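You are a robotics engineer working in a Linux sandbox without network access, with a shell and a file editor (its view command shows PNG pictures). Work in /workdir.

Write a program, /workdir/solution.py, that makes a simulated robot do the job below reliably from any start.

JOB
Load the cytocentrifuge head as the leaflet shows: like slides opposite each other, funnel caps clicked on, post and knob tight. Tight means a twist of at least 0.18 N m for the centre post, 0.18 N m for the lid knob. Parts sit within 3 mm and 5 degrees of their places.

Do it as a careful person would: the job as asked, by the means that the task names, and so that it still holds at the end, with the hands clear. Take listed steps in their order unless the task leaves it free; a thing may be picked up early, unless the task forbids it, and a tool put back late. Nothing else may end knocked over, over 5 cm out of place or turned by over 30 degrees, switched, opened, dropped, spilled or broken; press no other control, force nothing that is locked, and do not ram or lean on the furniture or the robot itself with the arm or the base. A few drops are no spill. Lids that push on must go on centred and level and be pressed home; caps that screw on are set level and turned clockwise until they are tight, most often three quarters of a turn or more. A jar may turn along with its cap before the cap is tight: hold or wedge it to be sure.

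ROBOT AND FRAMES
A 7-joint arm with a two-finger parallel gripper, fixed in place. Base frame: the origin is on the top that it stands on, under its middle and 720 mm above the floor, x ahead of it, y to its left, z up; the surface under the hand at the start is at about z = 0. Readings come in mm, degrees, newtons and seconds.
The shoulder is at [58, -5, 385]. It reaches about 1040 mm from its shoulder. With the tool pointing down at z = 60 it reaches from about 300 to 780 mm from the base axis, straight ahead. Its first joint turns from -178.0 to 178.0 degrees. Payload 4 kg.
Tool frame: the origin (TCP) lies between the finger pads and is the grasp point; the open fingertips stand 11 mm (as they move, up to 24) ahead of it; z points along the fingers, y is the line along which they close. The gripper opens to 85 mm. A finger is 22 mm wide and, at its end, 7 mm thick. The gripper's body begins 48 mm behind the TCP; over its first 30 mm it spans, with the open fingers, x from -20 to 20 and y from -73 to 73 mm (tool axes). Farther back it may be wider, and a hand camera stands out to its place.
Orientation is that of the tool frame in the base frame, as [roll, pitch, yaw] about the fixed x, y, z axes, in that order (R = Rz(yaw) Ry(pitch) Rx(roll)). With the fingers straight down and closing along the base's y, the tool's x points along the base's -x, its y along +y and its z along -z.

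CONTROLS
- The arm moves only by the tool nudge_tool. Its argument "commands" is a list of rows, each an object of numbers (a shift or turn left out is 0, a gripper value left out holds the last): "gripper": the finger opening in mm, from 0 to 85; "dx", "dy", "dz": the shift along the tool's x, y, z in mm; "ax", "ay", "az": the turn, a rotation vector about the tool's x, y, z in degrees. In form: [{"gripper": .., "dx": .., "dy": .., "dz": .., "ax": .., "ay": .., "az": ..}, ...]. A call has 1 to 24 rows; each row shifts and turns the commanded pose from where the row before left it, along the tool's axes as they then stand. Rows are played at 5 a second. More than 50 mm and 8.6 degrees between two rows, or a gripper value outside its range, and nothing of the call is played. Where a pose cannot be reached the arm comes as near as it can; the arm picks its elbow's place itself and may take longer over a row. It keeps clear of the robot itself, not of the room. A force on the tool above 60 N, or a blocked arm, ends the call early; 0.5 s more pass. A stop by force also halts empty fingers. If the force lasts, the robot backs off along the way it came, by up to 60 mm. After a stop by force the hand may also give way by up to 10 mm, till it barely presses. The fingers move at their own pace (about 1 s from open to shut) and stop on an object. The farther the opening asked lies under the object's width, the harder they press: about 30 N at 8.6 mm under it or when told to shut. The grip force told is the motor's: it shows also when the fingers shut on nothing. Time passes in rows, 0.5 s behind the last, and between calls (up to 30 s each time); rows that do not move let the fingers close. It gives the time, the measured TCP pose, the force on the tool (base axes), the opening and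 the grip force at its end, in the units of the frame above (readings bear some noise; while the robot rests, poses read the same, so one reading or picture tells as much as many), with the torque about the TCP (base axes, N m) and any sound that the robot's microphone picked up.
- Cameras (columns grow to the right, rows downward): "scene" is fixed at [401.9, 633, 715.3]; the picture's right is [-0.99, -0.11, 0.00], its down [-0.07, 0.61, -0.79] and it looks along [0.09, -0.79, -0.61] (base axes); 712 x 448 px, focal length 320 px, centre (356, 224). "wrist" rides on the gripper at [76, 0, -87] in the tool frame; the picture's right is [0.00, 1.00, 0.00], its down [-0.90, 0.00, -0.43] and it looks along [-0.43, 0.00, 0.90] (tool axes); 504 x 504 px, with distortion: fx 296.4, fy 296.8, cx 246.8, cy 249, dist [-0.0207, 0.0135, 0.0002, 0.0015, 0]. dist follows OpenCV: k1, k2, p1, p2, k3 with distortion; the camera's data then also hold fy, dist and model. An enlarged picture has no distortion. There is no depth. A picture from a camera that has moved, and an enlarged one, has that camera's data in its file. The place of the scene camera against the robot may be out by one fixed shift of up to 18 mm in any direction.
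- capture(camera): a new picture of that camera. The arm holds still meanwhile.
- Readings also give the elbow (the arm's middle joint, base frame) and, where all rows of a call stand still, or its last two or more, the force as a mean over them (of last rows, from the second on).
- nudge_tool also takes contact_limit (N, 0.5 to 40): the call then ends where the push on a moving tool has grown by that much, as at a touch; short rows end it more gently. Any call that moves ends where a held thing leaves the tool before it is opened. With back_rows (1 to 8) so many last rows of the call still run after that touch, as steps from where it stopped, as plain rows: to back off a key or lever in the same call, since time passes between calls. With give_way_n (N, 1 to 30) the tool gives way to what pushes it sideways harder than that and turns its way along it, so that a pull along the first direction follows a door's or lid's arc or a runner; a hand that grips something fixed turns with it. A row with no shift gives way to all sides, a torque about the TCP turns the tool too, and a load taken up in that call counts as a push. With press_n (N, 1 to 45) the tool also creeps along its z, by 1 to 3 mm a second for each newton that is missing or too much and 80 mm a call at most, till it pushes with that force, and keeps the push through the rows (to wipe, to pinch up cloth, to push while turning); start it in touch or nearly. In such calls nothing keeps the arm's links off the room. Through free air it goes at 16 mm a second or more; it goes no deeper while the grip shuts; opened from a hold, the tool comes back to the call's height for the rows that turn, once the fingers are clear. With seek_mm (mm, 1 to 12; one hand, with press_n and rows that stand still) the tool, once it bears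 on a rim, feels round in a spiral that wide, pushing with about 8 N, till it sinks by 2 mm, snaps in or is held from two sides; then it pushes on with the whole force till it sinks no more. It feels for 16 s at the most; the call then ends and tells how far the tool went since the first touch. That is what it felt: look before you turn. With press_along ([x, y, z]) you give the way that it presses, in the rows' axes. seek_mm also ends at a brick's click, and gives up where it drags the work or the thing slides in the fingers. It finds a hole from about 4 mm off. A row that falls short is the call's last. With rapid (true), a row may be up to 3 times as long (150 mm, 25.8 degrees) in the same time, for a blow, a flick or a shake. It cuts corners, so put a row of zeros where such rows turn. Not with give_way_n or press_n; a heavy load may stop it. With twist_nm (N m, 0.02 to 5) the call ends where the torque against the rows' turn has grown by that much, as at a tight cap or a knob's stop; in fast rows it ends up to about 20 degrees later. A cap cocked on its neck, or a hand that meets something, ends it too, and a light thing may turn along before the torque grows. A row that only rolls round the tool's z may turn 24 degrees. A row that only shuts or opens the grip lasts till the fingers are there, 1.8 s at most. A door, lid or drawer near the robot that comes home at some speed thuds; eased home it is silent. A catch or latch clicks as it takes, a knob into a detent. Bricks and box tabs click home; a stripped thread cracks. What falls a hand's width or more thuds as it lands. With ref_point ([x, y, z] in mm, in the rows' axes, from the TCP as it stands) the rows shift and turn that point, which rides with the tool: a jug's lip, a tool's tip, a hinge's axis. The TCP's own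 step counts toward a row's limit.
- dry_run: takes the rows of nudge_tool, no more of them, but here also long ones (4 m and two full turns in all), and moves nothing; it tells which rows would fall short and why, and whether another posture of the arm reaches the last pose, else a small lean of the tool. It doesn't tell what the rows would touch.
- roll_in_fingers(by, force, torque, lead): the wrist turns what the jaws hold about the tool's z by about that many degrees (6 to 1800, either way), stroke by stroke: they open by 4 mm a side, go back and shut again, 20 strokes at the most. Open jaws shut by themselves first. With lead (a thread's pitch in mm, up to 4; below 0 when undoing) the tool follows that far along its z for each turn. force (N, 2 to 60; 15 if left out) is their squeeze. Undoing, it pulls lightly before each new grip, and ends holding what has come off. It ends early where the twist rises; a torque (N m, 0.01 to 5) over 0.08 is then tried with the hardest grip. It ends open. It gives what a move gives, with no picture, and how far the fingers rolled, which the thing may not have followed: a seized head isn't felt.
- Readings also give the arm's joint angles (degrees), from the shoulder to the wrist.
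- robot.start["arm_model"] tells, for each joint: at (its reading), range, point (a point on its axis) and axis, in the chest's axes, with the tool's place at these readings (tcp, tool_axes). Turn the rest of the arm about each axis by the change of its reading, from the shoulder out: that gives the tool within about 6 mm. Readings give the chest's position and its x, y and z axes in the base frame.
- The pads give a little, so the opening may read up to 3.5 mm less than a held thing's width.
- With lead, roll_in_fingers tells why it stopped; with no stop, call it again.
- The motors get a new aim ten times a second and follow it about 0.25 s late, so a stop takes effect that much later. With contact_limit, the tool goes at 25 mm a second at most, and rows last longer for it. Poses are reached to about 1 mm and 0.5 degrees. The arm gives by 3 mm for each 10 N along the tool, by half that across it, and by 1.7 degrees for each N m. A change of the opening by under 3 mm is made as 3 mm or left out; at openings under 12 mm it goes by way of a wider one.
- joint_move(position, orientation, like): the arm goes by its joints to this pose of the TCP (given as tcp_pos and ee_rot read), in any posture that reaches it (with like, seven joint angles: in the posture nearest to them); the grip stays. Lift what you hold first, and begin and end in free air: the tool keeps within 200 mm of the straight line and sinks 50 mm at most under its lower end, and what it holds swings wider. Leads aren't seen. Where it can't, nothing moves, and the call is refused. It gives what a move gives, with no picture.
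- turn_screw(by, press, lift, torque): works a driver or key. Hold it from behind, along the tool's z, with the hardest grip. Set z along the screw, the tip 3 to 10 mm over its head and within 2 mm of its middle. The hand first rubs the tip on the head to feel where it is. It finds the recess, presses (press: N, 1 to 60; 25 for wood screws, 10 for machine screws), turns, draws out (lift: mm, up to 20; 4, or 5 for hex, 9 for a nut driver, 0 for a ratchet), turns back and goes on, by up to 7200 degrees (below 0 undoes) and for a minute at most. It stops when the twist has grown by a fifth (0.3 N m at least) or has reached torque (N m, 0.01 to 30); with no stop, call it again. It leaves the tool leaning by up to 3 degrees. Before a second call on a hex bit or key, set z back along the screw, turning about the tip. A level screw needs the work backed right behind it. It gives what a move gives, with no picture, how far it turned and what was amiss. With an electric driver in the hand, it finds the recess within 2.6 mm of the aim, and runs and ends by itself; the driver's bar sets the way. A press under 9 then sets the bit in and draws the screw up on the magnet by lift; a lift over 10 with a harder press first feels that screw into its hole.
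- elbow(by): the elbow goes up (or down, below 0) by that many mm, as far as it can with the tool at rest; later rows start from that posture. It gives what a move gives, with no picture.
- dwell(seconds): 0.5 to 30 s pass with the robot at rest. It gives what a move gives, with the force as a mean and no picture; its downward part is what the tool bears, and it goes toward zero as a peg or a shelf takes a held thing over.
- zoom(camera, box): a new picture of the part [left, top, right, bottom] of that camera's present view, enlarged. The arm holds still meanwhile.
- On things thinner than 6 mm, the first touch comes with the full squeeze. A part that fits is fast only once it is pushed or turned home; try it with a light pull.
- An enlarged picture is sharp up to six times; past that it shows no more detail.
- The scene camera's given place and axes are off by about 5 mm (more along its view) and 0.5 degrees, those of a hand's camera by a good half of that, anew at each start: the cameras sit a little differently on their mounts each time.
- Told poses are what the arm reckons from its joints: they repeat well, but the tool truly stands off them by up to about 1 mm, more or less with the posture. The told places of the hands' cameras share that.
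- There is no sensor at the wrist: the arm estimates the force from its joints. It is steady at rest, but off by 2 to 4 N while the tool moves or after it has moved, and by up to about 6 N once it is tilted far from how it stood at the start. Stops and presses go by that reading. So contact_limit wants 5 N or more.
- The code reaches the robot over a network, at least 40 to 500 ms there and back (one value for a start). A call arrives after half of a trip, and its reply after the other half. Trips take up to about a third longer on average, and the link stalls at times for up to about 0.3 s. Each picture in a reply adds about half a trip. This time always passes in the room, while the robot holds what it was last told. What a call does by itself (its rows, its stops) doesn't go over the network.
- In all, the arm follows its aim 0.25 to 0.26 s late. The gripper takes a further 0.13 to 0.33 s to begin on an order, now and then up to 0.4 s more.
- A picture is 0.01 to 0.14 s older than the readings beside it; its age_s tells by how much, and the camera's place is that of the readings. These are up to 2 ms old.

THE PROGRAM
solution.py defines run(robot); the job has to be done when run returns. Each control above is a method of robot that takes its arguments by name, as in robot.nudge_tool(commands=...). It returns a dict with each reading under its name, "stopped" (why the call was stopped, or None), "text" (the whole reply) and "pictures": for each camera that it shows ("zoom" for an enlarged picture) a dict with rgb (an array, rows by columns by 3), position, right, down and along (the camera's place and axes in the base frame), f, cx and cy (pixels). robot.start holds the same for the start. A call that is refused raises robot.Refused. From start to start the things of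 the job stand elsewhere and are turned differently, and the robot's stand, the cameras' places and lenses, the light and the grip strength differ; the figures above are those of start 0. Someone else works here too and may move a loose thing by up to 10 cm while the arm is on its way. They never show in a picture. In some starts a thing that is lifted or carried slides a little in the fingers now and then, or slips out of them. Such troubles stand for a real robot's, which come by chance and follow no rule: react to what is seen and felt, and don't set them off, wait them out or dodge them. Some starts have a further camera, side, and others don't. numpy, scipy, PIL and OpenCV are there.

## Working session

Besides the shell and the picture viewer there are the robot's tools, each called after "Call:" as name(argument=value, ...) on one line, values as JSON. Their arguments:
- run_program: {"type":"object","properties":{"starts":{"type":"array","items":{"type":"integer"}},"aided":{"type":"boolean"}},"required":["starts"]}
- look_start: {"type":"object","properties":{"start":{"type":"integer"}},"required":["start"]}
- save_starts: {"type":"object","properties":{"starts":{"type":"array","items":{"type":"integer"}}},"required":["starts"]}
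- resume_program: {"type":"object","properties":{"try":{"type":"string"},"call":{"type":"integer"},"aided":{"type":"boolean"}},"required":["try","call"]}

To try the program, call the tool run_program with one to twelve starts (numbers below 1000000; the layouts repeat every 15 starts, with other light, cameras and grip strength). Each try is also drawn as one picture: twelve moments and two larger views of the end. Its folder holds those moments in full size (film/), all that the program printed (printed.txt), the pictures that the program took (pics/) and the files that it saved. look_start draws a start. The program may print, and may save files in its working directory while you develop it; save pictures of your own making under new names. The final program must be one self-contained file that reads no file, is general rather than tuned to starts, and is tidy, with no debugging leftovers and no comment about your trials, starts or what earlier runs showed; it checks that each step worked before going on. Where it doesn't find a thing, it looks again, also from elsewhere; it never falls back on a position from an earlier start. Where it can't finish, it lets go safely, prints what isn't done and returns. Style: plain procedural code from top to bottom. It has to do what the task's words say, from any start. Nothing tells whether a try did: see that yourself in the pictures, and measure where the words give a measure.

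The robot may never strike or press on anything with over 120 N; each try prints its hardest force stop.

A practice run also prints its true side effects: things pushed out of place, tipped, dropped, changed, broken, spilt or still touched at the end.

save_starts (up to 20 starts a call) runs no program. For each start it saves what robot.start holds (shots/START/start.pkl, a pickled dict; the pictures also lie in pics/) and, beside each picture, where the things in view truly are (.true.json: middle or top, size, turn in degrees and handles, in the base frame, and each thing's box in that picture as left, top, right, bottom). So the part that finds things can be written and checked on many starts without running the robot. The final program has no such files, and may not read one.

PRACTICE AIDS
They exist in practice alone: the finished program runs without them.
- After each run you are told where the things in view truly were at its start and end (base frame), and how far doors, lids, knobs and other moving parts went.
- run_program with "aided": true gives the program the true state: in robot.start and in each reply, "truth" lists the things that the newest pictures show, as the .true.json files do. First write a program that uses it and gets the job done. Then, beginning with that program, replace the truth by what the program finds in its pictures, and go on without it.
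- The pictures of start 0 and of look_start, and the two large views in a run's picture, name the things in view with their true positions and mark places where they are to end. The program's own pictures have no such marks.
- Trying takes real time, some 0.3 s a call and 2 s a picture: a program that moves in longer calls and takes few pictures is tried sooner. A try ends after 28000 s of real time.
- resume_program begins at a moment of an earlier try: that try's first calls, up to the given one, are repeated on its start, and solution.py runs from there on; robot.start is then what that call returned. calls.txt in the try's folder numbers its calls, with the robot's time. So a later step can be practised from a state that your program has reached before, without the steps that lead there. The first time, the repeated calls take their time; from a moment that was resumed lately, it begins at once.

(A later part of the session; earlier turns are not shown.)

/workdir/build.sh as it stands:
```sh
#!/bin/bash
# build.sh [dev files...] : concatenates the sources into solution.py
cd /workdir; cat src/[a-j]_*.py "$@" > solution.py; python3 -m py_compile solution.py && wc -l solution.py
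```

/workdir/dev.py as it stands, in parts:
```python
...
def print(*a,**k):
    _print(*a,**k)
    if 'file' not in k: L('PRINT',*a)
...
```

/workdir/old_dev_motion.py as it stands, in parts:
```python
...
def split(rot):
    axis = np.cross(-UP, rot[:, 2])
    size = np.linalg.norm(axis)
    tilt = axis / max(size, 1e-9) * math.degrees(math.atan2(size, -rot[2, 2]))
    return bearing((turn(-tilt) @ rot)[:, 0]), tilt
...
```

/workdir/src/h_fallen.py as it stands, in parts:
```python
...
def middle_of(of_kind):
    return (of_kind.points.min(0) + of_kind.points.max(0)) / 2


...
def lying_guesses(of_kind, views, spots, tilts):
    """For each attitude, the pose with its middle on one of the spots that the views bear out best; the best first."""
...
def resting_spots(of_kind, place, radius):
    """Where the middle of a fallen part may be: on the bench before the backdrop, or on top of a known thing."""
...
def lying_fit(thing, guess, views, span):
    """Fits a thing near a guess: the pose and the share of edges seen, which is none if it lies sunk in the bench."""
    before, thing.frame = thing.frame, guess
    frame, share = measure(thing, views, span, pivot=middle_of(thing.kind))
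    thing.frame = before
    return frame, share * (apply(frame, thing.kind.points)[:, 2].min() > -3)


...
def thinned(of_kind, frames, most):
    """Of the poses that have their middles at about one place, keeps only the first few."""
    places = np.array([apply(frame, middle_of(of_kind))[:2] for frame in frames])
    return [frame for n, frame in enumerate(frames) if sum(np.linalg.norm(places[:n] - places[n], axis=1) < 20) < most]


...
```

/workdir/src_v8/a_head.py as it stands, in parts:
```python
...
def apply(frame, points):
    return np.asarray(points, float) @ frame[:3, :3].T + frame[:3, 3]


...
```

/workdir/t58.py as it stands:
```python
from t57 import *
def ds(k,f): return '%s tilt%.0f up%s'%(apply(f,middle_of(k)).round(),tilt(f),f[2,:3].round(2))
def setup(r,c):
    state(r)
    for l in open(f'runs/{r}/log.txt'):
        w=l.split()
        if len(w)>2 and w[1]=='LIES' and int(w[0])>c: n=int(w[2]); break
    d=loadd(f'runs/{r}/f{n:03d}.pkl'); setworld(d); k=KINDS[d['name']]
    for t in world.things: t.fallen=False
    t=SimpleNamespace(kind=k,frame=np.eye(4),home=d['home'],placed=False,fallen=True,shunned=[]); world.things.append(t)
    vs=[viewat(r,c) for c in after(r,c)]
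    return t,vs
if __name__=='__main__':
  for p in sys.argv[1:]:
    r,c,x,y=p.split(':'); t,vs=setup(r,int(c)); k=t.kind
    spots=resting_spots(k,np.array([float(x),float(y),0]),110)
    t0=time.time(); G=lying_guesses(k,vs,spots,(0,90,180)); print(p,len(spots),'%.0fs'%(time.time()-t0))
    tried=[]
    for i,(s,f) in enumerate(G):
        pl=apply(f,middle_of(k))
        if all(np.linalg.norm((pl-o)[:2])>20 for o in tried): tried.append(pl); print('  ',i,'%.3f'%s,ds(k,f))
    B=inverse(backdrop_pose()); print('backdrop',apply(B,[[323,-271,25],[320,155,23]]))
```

Call:
run_program(starts=[60,61,63,64,65,66,67,71,73,79], aided=true)

```text
start 60: the program ran to its end; ended at 1850 s after 766 calls; force stops 0; side effects: none; picture: runs/040_start60/film.png
truly, at the start (base frame, mm): rotor bowl middle [550.0, -19.0, 26.0], turned 136.0 degrees; carrier plate middle [312.0, 75.0, 16.0], turned 135.0 degrees; slide clip middle [489.0, 166.0, 33.0], turned 135.0 degrees; cell slide middle [445.0, 123.0, 42.0], turned 135.0 degrees; sample funnel middle [899.0, -206.0, 37.0], turned 139.0 degrees; slide clip middle [440.0, 216.0, 33.0], turned 135.0 degrees; cell slide middle [347.0, 222.0, 42.0], turned 135.0 degrees; sample funnel middle [846.0, -160.0, 37.0], turned 139.0 degrees; slide clip middle [391.0, 266.0, 33.0], turned 135.0 degrees; cell slide middle [396.0, 172.0, 42.0], turned 135.0 degrees; sample funnel middle [793.0, -114.0, 37.0], turned 139.0 degrees; slide clip middle [342.0, 316.0, 33.0], turned 135.0 degrees; cell slide middle [298.0, 272.0, 42.0], turned 135.0 degrees; sample funnel middle [740.0, -68.0, 37.0], turned 139.0 degrees; rotor lid middle [729.0, -302.0, 52.0], turned 139.0 degrees; funnel cap middle [677.0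, -125.0, 10.0], turned 139.0 degrees
truly, at the end (base frame, mm): rotor bowl middle [550.0, -19.0, 26.0], turned 136.0 degrees; carrier plate middle [551.0, -19.0, 24.0], turned 137.0 degrees; slide clip middle [500.0, 30.0, 47.0], turned 47.0 degrees; sample funnel middle [514.0, -59.0, 57.0], turned 137.0 degrees; slide clip middle [503.0, -70.0, 47.0], turned 137.0 degrees; cell slide middle [605.0, -70.0, 62.0], turned -134.0 degrees; sample funnel middle [589.0, 20.0, 57.0], turned -43.0 degrees; slide clip middle [599.0, 32.0, 47.0], turned -43.0 degrees; cell slide middle [497.0, 33.0, 62.0], turned 47.0 degrees; rotor lid middle [551.0, -19.0, 80.0], turned 171.0 degrees; funnel cap middle [516.0, 16.0, 87.0], turned 102.0 degrees; funnel cap middle [518.0, -55.0, 87.0], turned -154.0 degrees; funnel cap middle [585.0, 16.0, 87.0], turned -151.0 degrees; centre post middle [550.0, -19.0, 88.0], turned 79.0 degrees; lid knob middle [508.0, 7.0, 126.0], turned 78.0 degrees; funnel tray middle [735.0, -234.0, 9.0], turned 139.0 degrees
the funnel has slipped out of the fingers
the funnel has slipped out of the fingers
the knob has slipped out of the fingers
the fallen knob is not to be found
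not done: knob
real 2772 s

start 61: the program ran to its end; ended at 3035 s after 1047 calls; force stops 0; side effects: none; picture: runs/040_start61/film.png
truly, at the start (base frame, mm): rotor bowl middle [556.0, -9.0, 26.0], turned 140.0 degrees; carrier plate middle [357.0, 124.0, 16.0], turned 136.0 degrees; slide clip middle [532.0, 218.0, 33.0], turned 136.0 degrees; cell slide middle [489.0, 174.0, 42.0], turned 136.0 degrees; sample funnel middle [934.0, -197.0, 37.0], turned 132.0 degrees; slide clip middle [482.0, 267.0, 33.0], turned 136.0 degrees; cell slide middle [389.0, 271.0, 42.0], turned 136.0 degrees; sample funnel middle [887.0, -145.0, 37.0], turned 132.0 degrees; slide clip middle [432.0, 316.0, 33.0], turned 136.0 degrees; cell slide middle [439.0, 223.0, 42.0], turned 136.0 degrees; sample funnel middle [840.0, -94.0, 37.0], turned 132.0 degrees; slide clip middle [382.0, 365.0, 33.0], turned 136.0 degrees; cell slide middle [339.0, 320.0, 42.0], turned 136.0 degrees; sample funnel middle [793.0, -42.0, 37.0], turned 132.0 degrees; rotor lid middle [754.0, -273.0, 52.0], turned 132.0 degrees; funnel cap middle [724.0, -91.0, 10.0], turned 132.0 degrees
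truly, at the end (base frame, mm): rotor bowl middle [557.0, -9.0, 26.0], turned 140.0 degrees; carrier plate middle [557.0, -9.0, 24.0], turned 140.0 degrees; slide clip middle [504.0, 37.0, 47.0], turned 50.0 degrees; cell slide middle [509.0, -65.0, 62.0], turned 140.0 degrees; sample funnel middle [522.0, -51.0, 57.0], turned 140.0 degrees; slide clip middle [511.0, -62.0, 47.0], turned 140.0 degrees; cell slide middle [615.0, -57.0, 62.0], turned -130.0 degrees; sample funnel middle [516.0, 27.0, 57.0], turned 50.0 degrees; slide clip middle [603.0, 44.0, 47.0], turned -40.0 degrees; cell slide middle [606.0, 48.0, 62.0], turned -40.0 degrees; sample funnel middle [593.0, 32.0, 57.0], turned -40.0 degrees; slide clip middle [611.0, -55.0, 47.0], turned -130.0 degrees; cell slide middle [500.0, 40.0, 62.0], turned 50.0 degrees; sample funnel middle [599.0, -44.0, 57.0], turned -130.0 degrees; rotor lid middle [557.0, -9.0, 80.0], turned 161.0 degrees; funnel cap middle [520.0, 23.0, 87.0], turned 98.0 degrees
the funnel has slipped out of the fingers
the fingers did not close on the funnel
the fingers did not close on the funnel
the funnel has slipped out of the fingers
the funnel has slipped out of the fingers
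the funnel has slipped out of the fingers
it found no way there; nothing moved
it found no way there; nothing moved
the fingers did not close on the funnel
the funnel has slipped out of the fingers
the knob has slipped out of the fingers
the head is loaded
real 5693 s

start 63: the program ran to its end; ended at 2719 s after 820 calls; force stops 0; side effects: none; picture: runs/040_start63/film.png
truly, at the start (base frame, mm): rotor bowl middle [581.0, 14.0, 26.0], turned 136.0 degrees; carrier plate middle [353.0, 131.0, 16.0], turned 131.0 degrees; slide clip middle [535.0, 212.0, 33.0], turned 131.0 degrees; cell slide middle [488.0, 171.0, 42.0], turned 131.0 degrees; sample funnel middle [937.0, -159.0, 37.0], turned 137.0 degrees; slide clip middle [489.0, 264.0, 33.0], turned 131.0 degrees; cell slide middle [396.0, 276.0, 42.0], turned 131.0 degrees; sample funnel middle [886.0, -112.0, 37.0], turned 137.0 degrees; slide clip middle [442.0, 317.0, 33.0], turned 131.0 degrees; cell slide middle [442.0, 223.0, 42.0], turned 131.0 degrees; sample funnel middle [834.0, -65.0, 37.0], turned 137.0 degrees; slide clip middle [396.0, 369.0, 33.0], turned 131.0 degrees; cell slide middle [349.0, 328.0, 42.0], turned 131.0 degrees; sample funnel middle [783.0, -17.0, 37.0], turned 137.0 degrees; rotor lid middle [765.0, -251.0, 52.0], turned 137.0 degrees; funnel cap middle [718.0, -73.0, 10.0], turned 137.0 degrees
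truly, at the end (base frame, mm): rotor bowl middle [581.0, 13.0, 26.0], turned 136.0 degrees; carrier plate middle [581.0, 13.0, 24.0], turned 135.0 degrees; slide clip middle [532.0, -37.0, 47.0], turned 135.0 degrees; cell slide middle [530.0, -39.0, 62.0], turned 135.0 degrees; sample funnel middle [543.0, -25.0, 57.0], turned 135.0 degrees; slide clip middle [532.0, 63.0, 47.0], turned 45.0 degrees; cell slide middle [529.0, 66.0, 62.0], turned 45.0 degrees; sample funnel middle [543.0, 52.0, 57.0], turned 45.0 degrees; slide clip middle [631.0, 63.0, 47.0], turned -45.0 degrees; cell slide middle [633.0, 66.0, 62.0], turned -45.0 degrees; sample funnel middle [619.0, 52.0, 57.0], turned -45.0 degrees; slide clip middle [632.0, -36.0, 47.0], turned -135.0 degrees; cell slide middle [634.0, -39.0, 62.0], turned -135.0 degrees; sample funnel middle [621.0, -24.0, 57.0], turned -135.0 degrees; rotor lid middle [581.0, 13.0, 80.0], turned 159.0 degrees; funnel cap middle [547.0, -21.0, 87.0], turned -170.0 degrees
the funnel has slipped out of the fingers
the funnel has slipped out of the fingers
the funnel has slipped out of the fingers
the fingers did not close on the funnel
the fingers did not close on the funnel
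the knob has slipped out of the fingers
the head is loaded
real 4825 s

start 64: the program ran to its end; ended at 3617 s after 1142 calls; force stops 0; side effects: cy funnel3 on the floor; picture: runs/040_start64/film.png
truly, at the start (base frame, mm): rotor bowl middle [450.0, -27.0, 26.0], turned 40.0 degrees; carrier plate middle [580.0, 177.0, 16.0], turned 45.0 degrees; slide clip middle [672.0, 0.0, 33.0], turned 45.0 degrees; cell slide middle [628.0, 44.0, 42.0], turned 45.0 degrees; sample funnel middle [288.0, -411.0, 37.0], turned 44.0 degrees; slide clip middle [721.0, 49.0, 33.0], turned 45.0 degrees; cell slide middle [727.0, 143.0, 42.0], turned 45.0 degrees; sample funnel middle [338.0, -362.0, 37.0], turned 44.0 degrees; slide clip middle [771.0, 99.0, 33.0], turned 45.0 degrees; cell slide middle [677.0, 93.0, 42.0], turned 45.0 degrees; sample funnel middle [388.0, -313.0, 37.0], turned 44.0 degrees; slide clip middle [820.0, 148.0, 33.0], turned 45.0 degrees; cell slide middle [776.0, 192.0, 42.0], turned 45.0 degrees; sample funnel middle [438.0, -264.0, 37.0], turned 44.0 degrees; rotor lid middle [205.0, -234.0, 52.0], turned 44.0 degrees; funnel cap middle [386.0, -197.0, 10.0], turned 44.0 degrees
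truly, at the end (base frame, mm): rotor bowl middle [450.0, -27.0, 26.0], turned 40.0 degrees; carrier plate middle [450.0, -27.0, 24.0], turned 40.0 degrees; slide clip middle [504.0, 18.0, 47.0], turned -50.0 degrees; cell slide middle [403.0, 29.0, 62.0], turned 40.0 degrees; sample funnel middle [485.0, -68.0, 57.0], turned -140.0 degrees; slide clip middle [496.0, -80.0, 47.0], turned -140.0 degrees; cell slide middle [394.0, -75.0, 62.0], turned 130.0 degrees; sample funnel middle [492.0, 8.0, 57.0], turned -50.0 degrees; slide clip middle [405.0, 26.0, 47.0], turned 41.0 degrees; cell slide middle [499.0, -83.0, 62.0], turned -140.0 degrees; sample funnel middle [388.0, -313.0, 37.0], turned 44.0 degrees; slide clip middle [397.0, -72.0, 47.0], turned 130.0 degrees; cell slide middle [508.0, 21.0, 62.0], turned -50.0 degrees; sample funnel middle [494.0, -264.0, -710.0], turned 30.0 degrees; rotor lid middle [205.0, -234.0, 52.0], turned 44.0 degrees; funnel cap middle [386.0, -197.0, 10.0], turned 44.0 degrees
the funnel has slipped out of the fingers
the funnel has slipped out of the fingers
the funnel is not where it was
the fallen funnel is not to be found
not done: funnels, caps, lid, knob
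real 5143 s

start 65: the program ran to its end; ended at 2721 s after 819 calls; force stops 0; side effects: none; picture: runs/040_start65/film.png
truly, at the start (base frame, mm): rotor bowl middle [523.0, -42.0, 26.0], turned 135.0 degrees; carrier plate middle [326.0, 87.0, 16.0], turned 133.0 degrees; slide clip middle [505.0, 174.0, 33.0], turned 133.0 degrees; cell slide middle [460.0, 131.0, 42.0], turned 133.0 degrees; sample funnel middle [894.0, -199.0, 37.0], turned 139.0 degrees; slide clip middle [457.0, 225.0, 33.0], turned 133.0 degrees; cell slide middle [363.0, 233.0, 42.0], turned 133.0 degrees; sample funnel middle [841.0, -153.0, 37.0], turned 139.0 degrees; slide clip middle [408.0, 275.0, 33.0], turned 133.0 degrees; cell slide middle [412.0, 182.0, 42.0], turned 133.0 degrees; sample funnel middle [788.0, -108.0, 37.0], turned 139.0 degrees; slide clip middle [360.0, 326.0, 33.0], turned 133.0 degrees; cell slide middle [315.0, 283.0, 42.0], turned 133.0 degrees; sample funnel middle [735.0, -62.0, 37.0], turned 139.0 degrees; rotor lid middle [724.0, -296.0, 52.0], turned 139.0 degrees; funnel cap middle [672.0, -119.0, 10.0], turned 139.0 degrees
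truly, at the end (base frame, mm): rotor bowl middle [523.0, -42.0, 26.0], turned 135.0 degrees; carrier plate middle [524.0, -42.0, 24.0], turned 135.0 degrees; slide clip middle [474.0, 8.0, 47.0], turned 45.0 degrees; cell slide middle [577.0, -95.0, 62.0], turned -135.0 degrees; sample funnel middle [486.0, -81.0, 57.0], turned 135.0 degrees; slide clip middle [474.0, -92.0, 47.0], turned 135.0 degrees; cell slide middle [577.0, 10.0, 62.0], turned -45.0 degrees; sample funnel middle [563.0, -4.0, 57.0], turned -45.0 degrees; slide clip middle [574.0, 7.0, 47.0], turned -45.0 degrees; cell slide middle [471.0, 11.0, 62.0], turned 45.0 degrees; sample funnel middle [562.0, -81.0, 57.0], turned -135.0 degrees; slide clip middle [573.0, -92.0, 47.0], turned -135.0 degrees; cell slide middle [472.0, -95.0, 62.0], turned 135.0 degrees; sample funnel middle [486.0, -3.0, 57.0], turned 45.0 degrees; rotor lid middle [524.0, -43.0, 80.0], turned 170.0 degrees; funnel cap middle [490.0, -7.0, 87.0], turned 100.0 degrees
the funnel has slipped out of the fingers
it found no way there; nothing moved
the funnel has slipped out of the fingers
the fingers did not close on the funnel
the fingers did not close on the funnel
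the fingers did not close on the funnel
the fingers met something on their way to the funnel
the fingers met something on their way to the funnel
the funnel has slipped out of the fingers
the knob has slipped out of the fingers
the head is loaded
real 5430 s

start 66: the program ran to its end; ended at 1906 s after 531 calls; force stops 0; side effects: none; picture: runs/040_start66/film.png
truly, at the start (base frame, mm): rotor bowl middle [501.0, -57.0, 26.0], turned 135.0 degrees; carrier plate middle [282.0, 56.0, 16.0], turned 133.0 degrees; slide clip middle [462.0, 142.0, 33.0], turned 133.0 degrees; cell slide middle [416.0, 99.0, 42.0], turned 133.0 degrees; sample funnel middle [879.0, -302.0, 37.0], turned 128.0 degrees; slide clip middle [414.0, 193.0, 33.0], turned 133.0 degrees; cell slide middle [321.0, 202.0, 42.0], turned 133.0 degrees; sample funnel middle [836.0, -247.0, 37.0], turned 128.0 degrees; slide clip middle [366.0, 244.0, 33.0], turned 133.0 degrees; cell slide middle [369.0, 151.0, 42.0], turned 133.0 degrees; sample funnel middle [792.0, -192.0, 37.0], turned 128.0 degrees; slide clip middle [319.0, 295.0, 33.0], turned 133.0 degrees; cell slide middle [273.0, 253.0, 42.0], turned 133.0 degrees; sample funnel middle [749.0, -137.0, 37.0], turned 128.0 degrees; rotor lid middle [694.0, -365.0, 52.0], turned 128.0 degrees; funnel cap middle [676.0, -182.0, 10.0], turned 128.0 degrees
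truly, at the end (base frame, mm): rotor bowl middle [501.0, -57.0, 26.0], turned 135.0 degrees; carrier plate middle [501.0, -57.0, 24.0], turned 135.0 degrees; slide clip middle [451.0, -8.0, 47.0], turned 45.0 degrees; cell slide middle [450.0, -110.0, 62.0], turned 135.0 degrees; sample funnel middle [879.0, -302.0, 37.0], turned 128.0 degrees; slide clip middle [452.0, -107.0, 47.0], turned 135.0 degrees; cell slide middle [448.0, -5.0, 62.0], turned 45.0 degrees; sample funnel middle [540.0, -18.0, 57.0], turned -45.0 degrees; slide clip middle [551.0, -106.0, 47.0], turned -135.0 degrees; cell slide middle [553.0, -5.0, 62.0], turned -45.0 degrees; sample funnel middle [283.0, 57.0, 14.0], turned -4.0 degrees; slide clip middle [551.0, -7.0, 47.0], turned -45.0 degrees; cell slide middle [554.0, -109.0, 62.0], turned -135.0 degrees; sample funnel middle [749.0, -137.0, 37.0], turned 128.0 degrees; rotor lid middle [694.0, -365.0, 52.0], turned 128.0 degrees; funnel cap middle [676.0, -182.0, 10.0], turned 129.0 degrees
the funnel has slipped out of the fingers
the funnel has slipped out of the fingers
the fingers did not close on the funnel
the fingers did not close on the funnel
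the fingers did not close on the funnel
the fingers did not close on the funnel
the fingers did not close on the funnel
the fingers did not close on the funnel
the fingers did not close on the funnel
the fallen funnel cannot be stood up
not done: funnels, caps, lid, knob
real 4714 s

start 67: the program ran to its end; ended at 2137 s after 767 calls; force stops 0; side effects: none; picture: runs/040_start67/film.png
truly, at the start (base frame, mm): rotor bowl middle [559.0, -78.0, 26.0], turned 135.0 degrees; carrier plate middle [357.0, 61.0, 16.0], turned 131.0 degrees; slide clip middle [540.0, 140.0, 33.0], turned 131.0 degrees; cell slide middle [493.0, 99.0, 42.0], turned 131.0 degrees; sample funnel middle [929.0, -252.0, 37.0], turned 138.0 degrees; slide clip middle [494.0, 193.0, 33.0], turned 131.0 degrees; cell slide middle [402.0, 205.0, 42.0], turned 131.0 degrees; sample funnel middle [878.0, -205.0, 37.0], turned 138.0 degrees; slide clip middle [449.0, 246.0, 33.0], turned 131.0 degrees; cell slide middle [448.0, 152.0, 42.0], turned 131.0 degrees; sample funnel middle [826.0, -158.0, 37.0], turned 138.0 degrees; slide clip middle [403.0, 299.0, 33.0], turned 131.0 degrees; cell slide middle [356.0, 258.0, 42.0], turned 131.0 degrees; sample funnel middle [774.0, -110.0, 37.0], turned 138.0 degrees; rotor lid middle [757.0, -344.0, 52.0], turned 138.0 degrees; funnel cap middle [710.0, -166.0, 10.0], turned 138.0 degrees
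truly, at the end (base frame, mm): rotor bowl middle [559.0, -78.0, 26.0], turned 135.0 degrees; carrier plate middle [559.0, -78.0, 24.0], turned 135.0 degrees; slide clip middle [510.0, -28.0, 47.0], turned 45.0 degrees; cell slide middle [507.0, -130.0, 62.0], turned 135.0 degrees; sample funnel middle [521.0, -116.0, 57.0], turned 135.0 degrees; slide clip middle [510.0, -127.0, 47.0], turned 135.0 degrees; cell slide middle [612.0, -130.0, 62.0], turned -135.0 degrees; sample funnel middle [521.0, -39.0, 57.0], turned 45.0 degrees; slide clip middle [609.0, -28.0, 47.0], turned -45.0 degrees; cell slide middle [612.0, -25.0, 62.0], turned -45.0 degrees; sample funnel middle [598.0, -40.0, 57.0], turned -45.0 degrees; slide clip middle [609.0, -127.0, 47.0], turned -135.0 degrees; cell slide middle [507.0, -25.0, 62.0], turned 45.0 degrees; sample funnel middle [598.0, -116.0, 57.0], turned -135.0 degrees; rotor lid middle [560.0, -78.0, 80.0], turned 144.0 degrees; funnel cap middle [525.0, -43.0, 87.0], turned 103.0 degrees
the clip has slipped out of the fingers
the funnel has slipped out of the fingers
the funnel has slipped out of the fingers
the knob has slipped out of the fingers
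the head is loaded
real 3514 s

start 71: the program ran to its end; ended at 2431 s after 807 calls; force stops 0; side effects: none; picture: runs/040_start71/film.png
truly, at the start (base frame, mm): rotor bowl middle [559.0, -7.0, 26.0], turned 135.0 degrees; carrier plate middle [361.0, 118.0, 16.0], turned 138.0 degrees; slide clip middle [533.0, 219.0, 33.0], turned 138.0 degrees; cell slide middle [492.0, 173.0, 42.0], turned 138.0 degrees; sample funnel middle [958.0, -182.0, 37.0], turned 142.0 degrees; slide clip middle [481.0, 266.0, 33.0], turned 138.0 degrees; cell slide middle [387.0, 267.0, 42.0], turned 138.0 degrees; sample funnel middle [902.0, -140.0, 37.0], turned 142.0 degrees; slide clip middle [429.0, 313.0, 33.0], turned 138.0 degrees; cell slide middle [439.0, 220.0, 42.0], turned 138.0 degrees; sample funnel middle [847.0, -97.0, 37.0], turned 142.0 degrees; slide clip middle [377.0, 360.0, 33.0], turned 138.0 degrees; cell slide middle [335.0, 313.0, 42.0], turned 138.0 degrees; sample funnel middle [791.0, -54.0, 37.0], turned 142.0 degrees; rotor lid middle [794.0, -289.0, 52.0], turned 142.0 degrees; funnel cap middle [732.0, -115.0, 10.0], turned 142.0 degrees
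truly, at the end (base frame, mm): rotor bowl middle [559.0, -7.0, 26.0], turned 135.0 degrees; carrier plate middle [559.0, -7.0, 24.0], turned 135.0 degrees; slide clip middle [509.0, 42.0, 47.0], turned 45.0 degrees; cell slide middle [506.0, -60.0, 62.0], turned 135.0 degrees; sample funnel middle [520.0, -46.0, 57.0], turned 135.0 degrees; slide clip middle [509.0, -57.0, 47.0], turned 135.0 degrees; cell slide middle [611.0, -59.0, 62.0], turned -135.0 degrees; sample funnel middle [521.0, 32.0, 57.0], turned 45.0 degrees; slide clip middle [608.0, 43.0, 47.0], turned -45.0 degrees; cell slide middle [612.0, 45.0, 62.0], turned -45.0 degrees; sample funnel middle [598.0, 31.0, 57.0], turned -45.0 degrees; slide clip middle [609.0, -57.0, 47.0], turned -135.0 degrees; cell slide middle [507.0, 45.0, 62.0], turned 45.0 degrees; sample funnel middle [598.0, -45.0, 57.0], turned -135.0 degrees; rotor lid middle [558.0, -7.0, 80.0], turned 161.0 degrees; funnel cap middle [525.0, 28.0, 87.0], turned 112.0 degrees
the funnel has slipped out of the fingers
the fingers did not close on the funnel
the funnel has slipped out of the fingers
it found no way there; nothing moved
the knob has slipped out of the fingers
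the fingers met something on their way to the knob
the fingers met something on their way to the knob
the head is loaded
real 4763 s

start 73: the program ran to its end; ended at 2649 s after 682 calls; force stops 0; side effects: none; picture: runs/040_start73/film.png
truly, at the start (base frame, mm): rotor bowl middle [528.0, -30.0, 26.0], turned 138.0 degrees; carrier plate middle [303.0, 83.0, 16.0], turned 134.0 degrees; slide clip middle [482.0, 171.0, 33.0], turned 134.0 degrees; cell slide middle [437.0, 128.0, 42.0], turned 134.0 degrees; sample funnel middle [904.0, -245.0, 37.0], turned 131.0 degrees; slide clip middle [433.0, 222.0, 33.0], turned 134.0 degrees; cell slide middle [340.0, 230.0, 42.0], turned 134.0 degrees; sample funnel middle [859.0, -192.0, 37.0], turned 131.0 degrees; slide clip middle [385.0, 272.0, 33.0], turned 134.0 degrees; cell slide middle [388.0, 179.0, 42.0], turned 134.0 degrees; sample funnel middle [813.0, -139.0, 37.0], turned 131.0 degrees; slide clip middle [336.0, 323.0, 33.0], turned 134.0 degrees; cell slide middle [292.0, 280.0, 42.0], turned 134.0 degrees; sample funnel middle [768.0, -86.0, 37.0], turned 131.0 degrees; rotor lid middle [722.0, -315.0, 52.0], turned 131.0 degrees; funnel cap middle [697.0, -133.0, 10.0], turned 131.0 degrees
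truly, at the end (base frame, mm): rotor bowl middle [528.0, -30.0, 26.0], turned 138.0 degrees; carrier plate middle [529.0, -30.0, 24.0], turned 138.0 degrees; slide clip middle [477.0, 17.0, 47.0], turned 48.0 degrees; cell slide middle [437.0, 128.0, 42.0], turned 134.0 degrees; sample funnel middle [904.0, -245.0, 37.0], turned 131.0 degrees; slide clip middle [434.0, 222.0, 33.0], turned 135.0 degrees; cell slide middle [340.0, 230.0, 42.0], turned 134.0 degrees; sample funnel middle [859.0, -192.0, 37.0], turned 131.0 degrees; slide clip middle [385.0, 272.0, 33.0], turned 134.0 degrees; cell slide middle [388.0, 179.0, 42.0], turned 134.0 degrees; sample funnel middle [813.0, -139.0, 37.0], turned 131.0 degrees; slide clip middle [336.0, 323.0, 33.0], turned 134.0 degrees; cell slide middle [292.0, 280.0, 42.0], turned 134.0 degrees; sample funnel middle [768.0, -86.0, 37.0], turned 131.0 degrees; rotor lid middle [722.0, -315.0, 52.0], turned 131.0 degrees; funnel cap middle [697.0, -133.0, 10.0], turned 131.0 degrees
the clip has slipped out of the fingers
the fallen clip is not to be found
not done: clips, slides, funnels, caps, lid, knob
real 4387 s

start 79: the program ran to its end; ended at 2368 s after 940 calls; force stops 0; side effects: none; picture: runs/040_start79/film.png
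truly, at the start (base frame, mm): rotor bowl middle [450.0, -27.0, 26.0], turned 40.0 degrees; carrier plate middle [580.0, 177.0, 16.0], turned 45.0 degrees; slide clip middle [672.0, 0.0, 33.0], turned 45.0 degrees; cell slide middle [628.0, 44.0, 42.0], turned 45.0 degrees; sample funnel middle [288.0, -411.0, 37.0], turned 44.0 degrees; slide clip middle [721.0, 49.0, 33.0], turned 45.0 degrees; cell slide middle [727.0, 143.0, 42.0], turned 45.0 degrees; sample funnel middle [338.0, -362.0, 37.0], turned 44.0 degrees; slide clip middle [771.0, 99.0, 33.0], turned 45.0 degrees; cell slide middle [677.0, 93.0, 42.0], turned 45.0 degrees; sample funnel middle [388.0, -313.0, 37.0], turned 44.0 degrees; slide clip middle [820.0, 148.0, 33.0], turned 45.0 degrees; cell slide middle [776.0, 192.0, 42.0], turned 45.0 degrees; sample funnel middle [438.0, -264.0, 37.0], turned 44.0 degrees; rotor lid middle [205.0, -234.0, 52.0], turned 44.0 degrees; funnel cap middle [386.0, -197.0, 10.0], turned 44.0 degrees
truly, at the end (base frame, mm): rotor bowl middle [430.0, -52.0, 26.0], turned 38.0 degrees; carrier plate middle [431.0, -52.0, 24.0], turned 38.0 degrees; slide clip middle [626.0, 183.0, 21.0], turned -67.0 degrees; cell slide middle [628.0, 44.0, 42.0], turned 45.0 degrees; sample funnel middle [287.0, -412.0, 37.0], turned 45.0 degrees; slide clip middle [474.0, -108.0, 47.0], turned -142.0 degrees; cell slide middle [727.0, 143.0, 42.0], turned 45.0 degrees; sample funnel middle [337.0, -363.0, 37.0], turned 45.0 degrees; slide clip middle [580.0, 176.0, 33.0], turned -29.0 degrees; cell slide middle [677.0, 93.0, 42.0], turned 45.0 degrees; sample funnel middle [387.0, -314.0, 37.0], turned 45.0 degrees; slide clip middle [375.0, -95.0, 47.0], turned 128.0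 degrees; cell slide middle [776.0, 192.0, 42.0], turned 45.0 degrees; sample funnel middle [437.0, -265.0, 37.0], turned 45.0 degrees; rotor lid middle [205.0, -235.0, 52.0], turned 44.0 degrees; funnel cap middle [385.0, -197.0, 10.0], turned 44.0 degrees
the clip has slipped out of the fingers
the clip does not go into its seat
the clip does not go into its seat
the clip does not go into its seat
the clip has slipped out of the fingers
the clip does not go into its seat
the clip has slipped out of the fingers
the clip does not go into its seat
the clip does not go into its seat
a clip could not be put in
not done: clips, slides, funnels, caps, lid, knob
real 3560 s
```

```bash
cd /workdir && for s in 66 73; do echo "=== $s"; grep -E "DROP|PRINT|LIES|REGRASP|PATCH" runs/040_start$s/log.txt | cut -c1-200 | head -$([ $s = 66 ] && echo 44 || echo 8); done;  echo == 60; grep -A1000 "DROP knob" runs/040_start60/log.txt | grep -E "DROP|PRINT|LIES|REGRASP|PATCH" | cut -c1-200 | head -8; echo; grep -h -B2 "did not close" runs/040_start*/log.txt | grep -v -E "PRINT|^--" | wc -l; for f in runs/040_start*/log.txt; do awk '/REGRASP/{r=$0; n=0} /nudge_tool 3  /{a[++n]=$0} /did not close/{print substr(r,1,60); print "    " substr(a[n-1],index(a[n-1],"op"),20)}' $f; done
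```

```text
=== 66
226 DROP funnel 9
228 PRINT the funnel has slipped out of the fingers
235 PATCH [ 765. -195.] [ 690. -178.   26.] tilt91 up[-0.85 -0.52 -0.01] low6.4 [ 760. -134.   96.] tilt167 up[ 0.22  0.07 -0.97] low60.5 [ 722. -166.   18.] tilt90 up[-1.   -0.01  0.  ] low4.3
242 LIES 144 funnel [ 690. -178.   26.] True [ 690. -179.   24.] tilt89 up[-0.84 -0.55  0.01] low3.8 0.93
242 REGRASP funnel w 51.5 op 60.5 flaw -18 lean 3/32 -> [283.  56.  27.] tilt90 up[-0.47 -0.88  0.  ] low7.0
259 LIES 183 funnel [282.  57.  24.] True [288.  50.  20.] tilt90 up[ 0.01 -1.    0.  ] low3.7 0.86
259 REGRASP funnel w 51.5 op 60.5 flaw -18 lean 44/35 -> [283.  56.  23.] tilt90 up[ 0.98 -0.17  0.  ] low7.0
277 LIES 219 funnel [282.  57.  19.] True [284.  59.  15.] tilt89 up[0.99 0.16 0.02] low4.0 0.89
277 REGRASP funnel w 32 op 41.0 flaw -1 lean 45/45 -> [ 836. -247.   37.] tilt0 up[0. 0. 1.] low4.0
301 LIES 261 funnel [ 836. -247.   37.] True [ 836. -247.   38.] tilt0 up[0. 0. 1.] low4.6 0.82
329 DROP funnel 3
331 PRINT the funnel has slipped out of the fingers
338 PATCH [540. -95.] [514. -95.  29.] tilt83 up[0.34 0.93 0.13] low15.5 [ 458. -131.   20.] tilt110 up[-0.94  0.04 -0.35] low-2.1 [593.  -3.  23.] tilt88 up[-1.    0.03  0.03] low9.4
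345 LIES 352 funnel [514. -95.  29.] True [514. -96.  31.] tilt81 up[0.47 0.87 0.15] low18.0 0.79
345 REGRASP funnel w 51 op 57 flaw -23 lean 18/18 -> [283.  56.  20.] tilt81 up[0.47 0.87 0.15] low7.0
351 PRINT the fingers did not close on the funnel
358 LIES 391 funnel [514. -96.  31.] True [516. -95.  31.] tilt81 up[0.47 0.87 0.15] low18.2 0.78
358 REGRASP funnel w 11 op 17 flaw -32 lean 25/25 -> [283.  56.  20.] tilt81 up[0.47 0.87 0.15] low7.0
363 PRINT the fingers did not close on the funnel
370 LIES 430 funnel [516. -95.  31.] True [517. -94.  31.] tilt81 up[0.45 0.88 0.15] low18.0 0.82
370 REGRASP funnel w 48 op 54 flaw -22 lean 30/30 -> [283.  56.  20.] tilt81 up[0.45 0.88 0.15] low7.0
376 PRINT the fingers did not close on the funnel
383 LIES 472 funnel [517. -94.  31.] True [516. -94.  31.] tilt81 up[0.46 0.87 0.16] low17.9 0.80
383 REGRASP funnel w 13 op 19 flaw -34 lean 36/36 -> [283.  56.  20.] tilt81 up[0.46 0.87 0.16] low7.0
388 PRINT the fingers did not close on the funnel
395 LIES 511 funnel [516. -94.  31.] True [516. -94.  31.] tilt82 up[0.46 0.88 0.15] low18.1 0.75
395 REGRASP funnel w 51 op 57 flaw -26 lean 18/18 -> [283.  56.  20.] tilt82 up[0.46 0.88 0.15] low7.0
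401 PRINT the fingers did not close on the funnel
408 LIES 553 funnel [516. -94.  31.] True [516. -96.  31.] tilt81 up[0.48 0.87 0.15] low18.0 0.78
408 REGRASP funnel w 48 op 54 flaw -22 lean 30/30 -> [283.  56.  20.] tilt81 up[0.48 0.87 0.15] low7.0
414 PRINT the fingers did not close on the funnel
421 LIES 595 funnel [516. -96.  31.] True [516. -96.  31.] tilt81 up[0.47 0.87 0.15] low18.1 0.79
421 REGRASP funnel w 32 op 38 flaw -14 lean 10/10 -> [283.  56.  20.] tilt81 up[0.47 0.87 0.15] low7.0
427 PRINT the fingers did not close on the funnel
434 LIES 634 funnel [516. -96.  31.] True [536. -86.  31.] tilt81 up[-0.02  0.99  0.15] low18.1 0.83
434 REGRASP funnel w 54 op 60 flaw -44 lean 20/20 -> [283.  56.  20.] tilt81 up[-0.02  0.99  0.15] low7.0
451 LIES 666 funnel [283.  57.  17.] False  0.27
458 PATCH [283.  57.] [299.  53.  16.] tilt81 up[-0.87  0.46  0.15] low5.1 [300. -48.  15.] tilt84 up[-0.99  0.12  0.1 ] low0.7 [206. -23.  23.] tilt115 up[-0.85 -0.3  -0.43] low-2.0
465 LIES 732 funnel [299.  53.  16.] True [299.  53.  14.] tilt81 up[-0.87  0.46  0.16] low2.9 0.96
465 REGRASP funnel w 54 op 60 flaw -54 lean 25/25 -> [283.  56.  18.] tilt81 up[-0.87  0.46  0.16] low7.0
482 LIES 765 funnel [283.  56.  14.] True [283.  56.  14.] tilt81 up[-0.87  0.46  0.15] low3.5 0.90
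482 REGRASP funnel w 55 op 61 flaw -54 lean 25/25 -> [283.  56.  18.] tilt81 up[-0.87  0.46  0.15] low7.0
498 LIES 798 funnel [283.  57.  15.] True [283.  56.  14.] tilt81 up[-0.88  0.46  0.15] low3.7 0.89
498 REGRASP funnel w 55 op 61 flaw -54 lean 25/25 -> [283.  56.  18.] tilt81 up[-0.88  0.46  0.15] low7.0
=== 73
113 DROP clip 3
115 PRINT the clip has slipped out of the fingers
122 PATCH [433. 222.] [488. 165.  10.] tilt91 up[-0.01  1.   -0.02] low1.5 [401. 213.  19.] tilt72 up[0.04 0.95 0.31] low1.6 [429. 114.  22.] tilt99 up[-0.08  0.98 -0.15] low9.1
129 LIES 82 clip [488. 165.  10.] False  0.20
136 LIES 106 clip [401. 213.  19.] False  0.00
143 LIES 120 clip [429. 114.  22.] False  0.00
150 PATCH [523.  66.] [527. -33.  21.] tilt88 up[0.04 1.   0.03] low10.9 [577.  48.  29.] tilt91 up[-0.99  0.13 -0.02] low10.8 [511. 173.  27.] tilt88 up[-1.   -0.04  0.03] low8.9
157 LIES 172 clip [527. -33.  21.] False  0.00
== 60
611 DROP knob 17
613 PRINT the knob has slipped out of the fingers
620 PATCH [551. -19.]
627 PATCH [371. -19.]
635 PATCH [461. 137.]
642 PATCH [ 461. -175.]
649 PATCH [641. 137.]
656 PATCH [ 641. -175.]

32
296 REGRASP funnel w 15 op 21 flaw -33 lean 18/18 -> [357. 1
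    op 0.0 22.8 J [ -1  
309 REGRASP funnel w 41 op 47 flaw -23 lean 31/31 -> [357. 1
    op 0.0 23.2 J [ -3  
676 REGRASP funnel w 51.5 op 60.5 flaw -18 lean 45/35 -> [35
    op 0.0 23.5 J [ 94  
524 REGRASP funnel w 30 op 36 flaw -45 lean 48/48 -> [352. 1
    op 3.6 30.5 J [  8  
537 REGRASP funnel w 16 op 22 flaw -27 lean 31/31 -> [352. 1
    op 0.0 27.4 J [-17  
372 REGRASP funnel w 54 op 60 flaw -44 lean 10/10 -> [326.  
    op 21.6 37.0 J [-10 
385 REGRASP funnel w 54 op 60 flaw -44 lean 10/10 -> [326.  
    op 20.4 36.8 J [-11 
398 REGRASP funnel w 26 op 32 flaw -30 lean 10/10 -> [326.  
    op 0.0 29.4 J [ -8  
345 REGRASP funnel w 51 op 57 flaw -23 lean 18/18 -> [283.  
    op 39.5 30.9 J [-10 
358 REGRASP funnel w 11 op 17 flaw -32 lean 25/25 -> [283.  
    op 0.0 24.1 J [-52  
370 REGRASP funnel w 48 op 54 flaw -22 lean 30/30 -> [283.  
    op 42.8 30.3 J [  7 
383 REGRASP funnel w 13 op 19 flaw -34 lean 36/36 -> [283.  
    op 0.0 22.1 J [-48  
395 REGRASP funnel w 51 op 57 flaw -26 lean 18/18 -> [283.  
    op 39.5 28.4 J [ -6 
408 REGRASP funnel w 48 op 54 flaw -22 lean 30/30 -> [283.  
    op 42.0 30.1 J [  8 
421 REGRASP funnel w 32 op 38 flaw -14 lean 10/10 -> [283.  
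    op 0.0 26.0 J [-14  
259 REGRASP funnel w 67 op 73 flaw -36 lean 10/10 -> [362. 1
    op 50.5 30.3 J [-12 
```

```bash
cd /workdir && ./build.sh && cat > t61.py <<'E'
from t58 import *
for p in sys.argv[1:]:
    r,c,x,y=p.split(':'); t,vs=setup(r,int(c)); k=t.kind
    spots=resting_spots(k,np.array([float(x),float(y),0]),110)
    t0=time.time(); G=lying_guesses(k,vs,spots,(0,90,180)); print(p,len(spots),len(G),'%.0fs'%(time.time()-t0))
    for i,f in enumerate(thinned(k,G,3)[:50]):
        f2,sh=lying_fit(t,f,vs,(5,5,8,20,20,25))
        if sh>0.5 or i<4 or np.linalg.norm(apply(f,middle_of(k))[:2]-(float(x),float(y)))<15: print('  ',i,ds(k,f),'->',ds(k,f2),'%.2f'%sh)
E
python3 t61.py 040_start73:115:433:222; python3 t57.py 040_start73:115 040_start60:613
```

```text
1844 solution.py
040_start73:115:433:222 14858 240 12s
   0 [432. 220.  30.] tilt0 up[0. 0. 1.] -> [433. 223.  31.] tilt4 up[ 0.03 -0.06  1.  ] 0.91
   1 [505. 186.  10.] tilt90 up[-1. -0.  0.] -> [502. 185.   6.] tilt91 up[-1.    0.04 -0.02] 0.00
   2 [512. 178.  10.] tilt90 up[1. 0. 0.] -> [507. 180.   7.] tilt93 up[ 1.    0.05 -0.05] 0.00
   3 [435. 224.  10.] tilt180 up[ 0.  0. -1.] -> [433. 223.  12.] tilt176 up[ 0.07 -0.   -1.  ] 0.00
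   7 [505. 154.  30.] tilt90 up[1. 0. 0.] -> [505. 147.  27.] tilt85 up[ 0.9  -0.43  0.09] 0.53
   10 [432. 220.  30.] tilt0 up[0. 0. 1.] -> [432. 224.  30.] tilt7 up[ 0.09 -0.07  0.99] 0.80
   11 [488. 164.  10.] tilt90 up[0. 1. 0.] -> [488. 165.  10.] tilt91 up[ 0.01  1.   -0.02] 0.62
```

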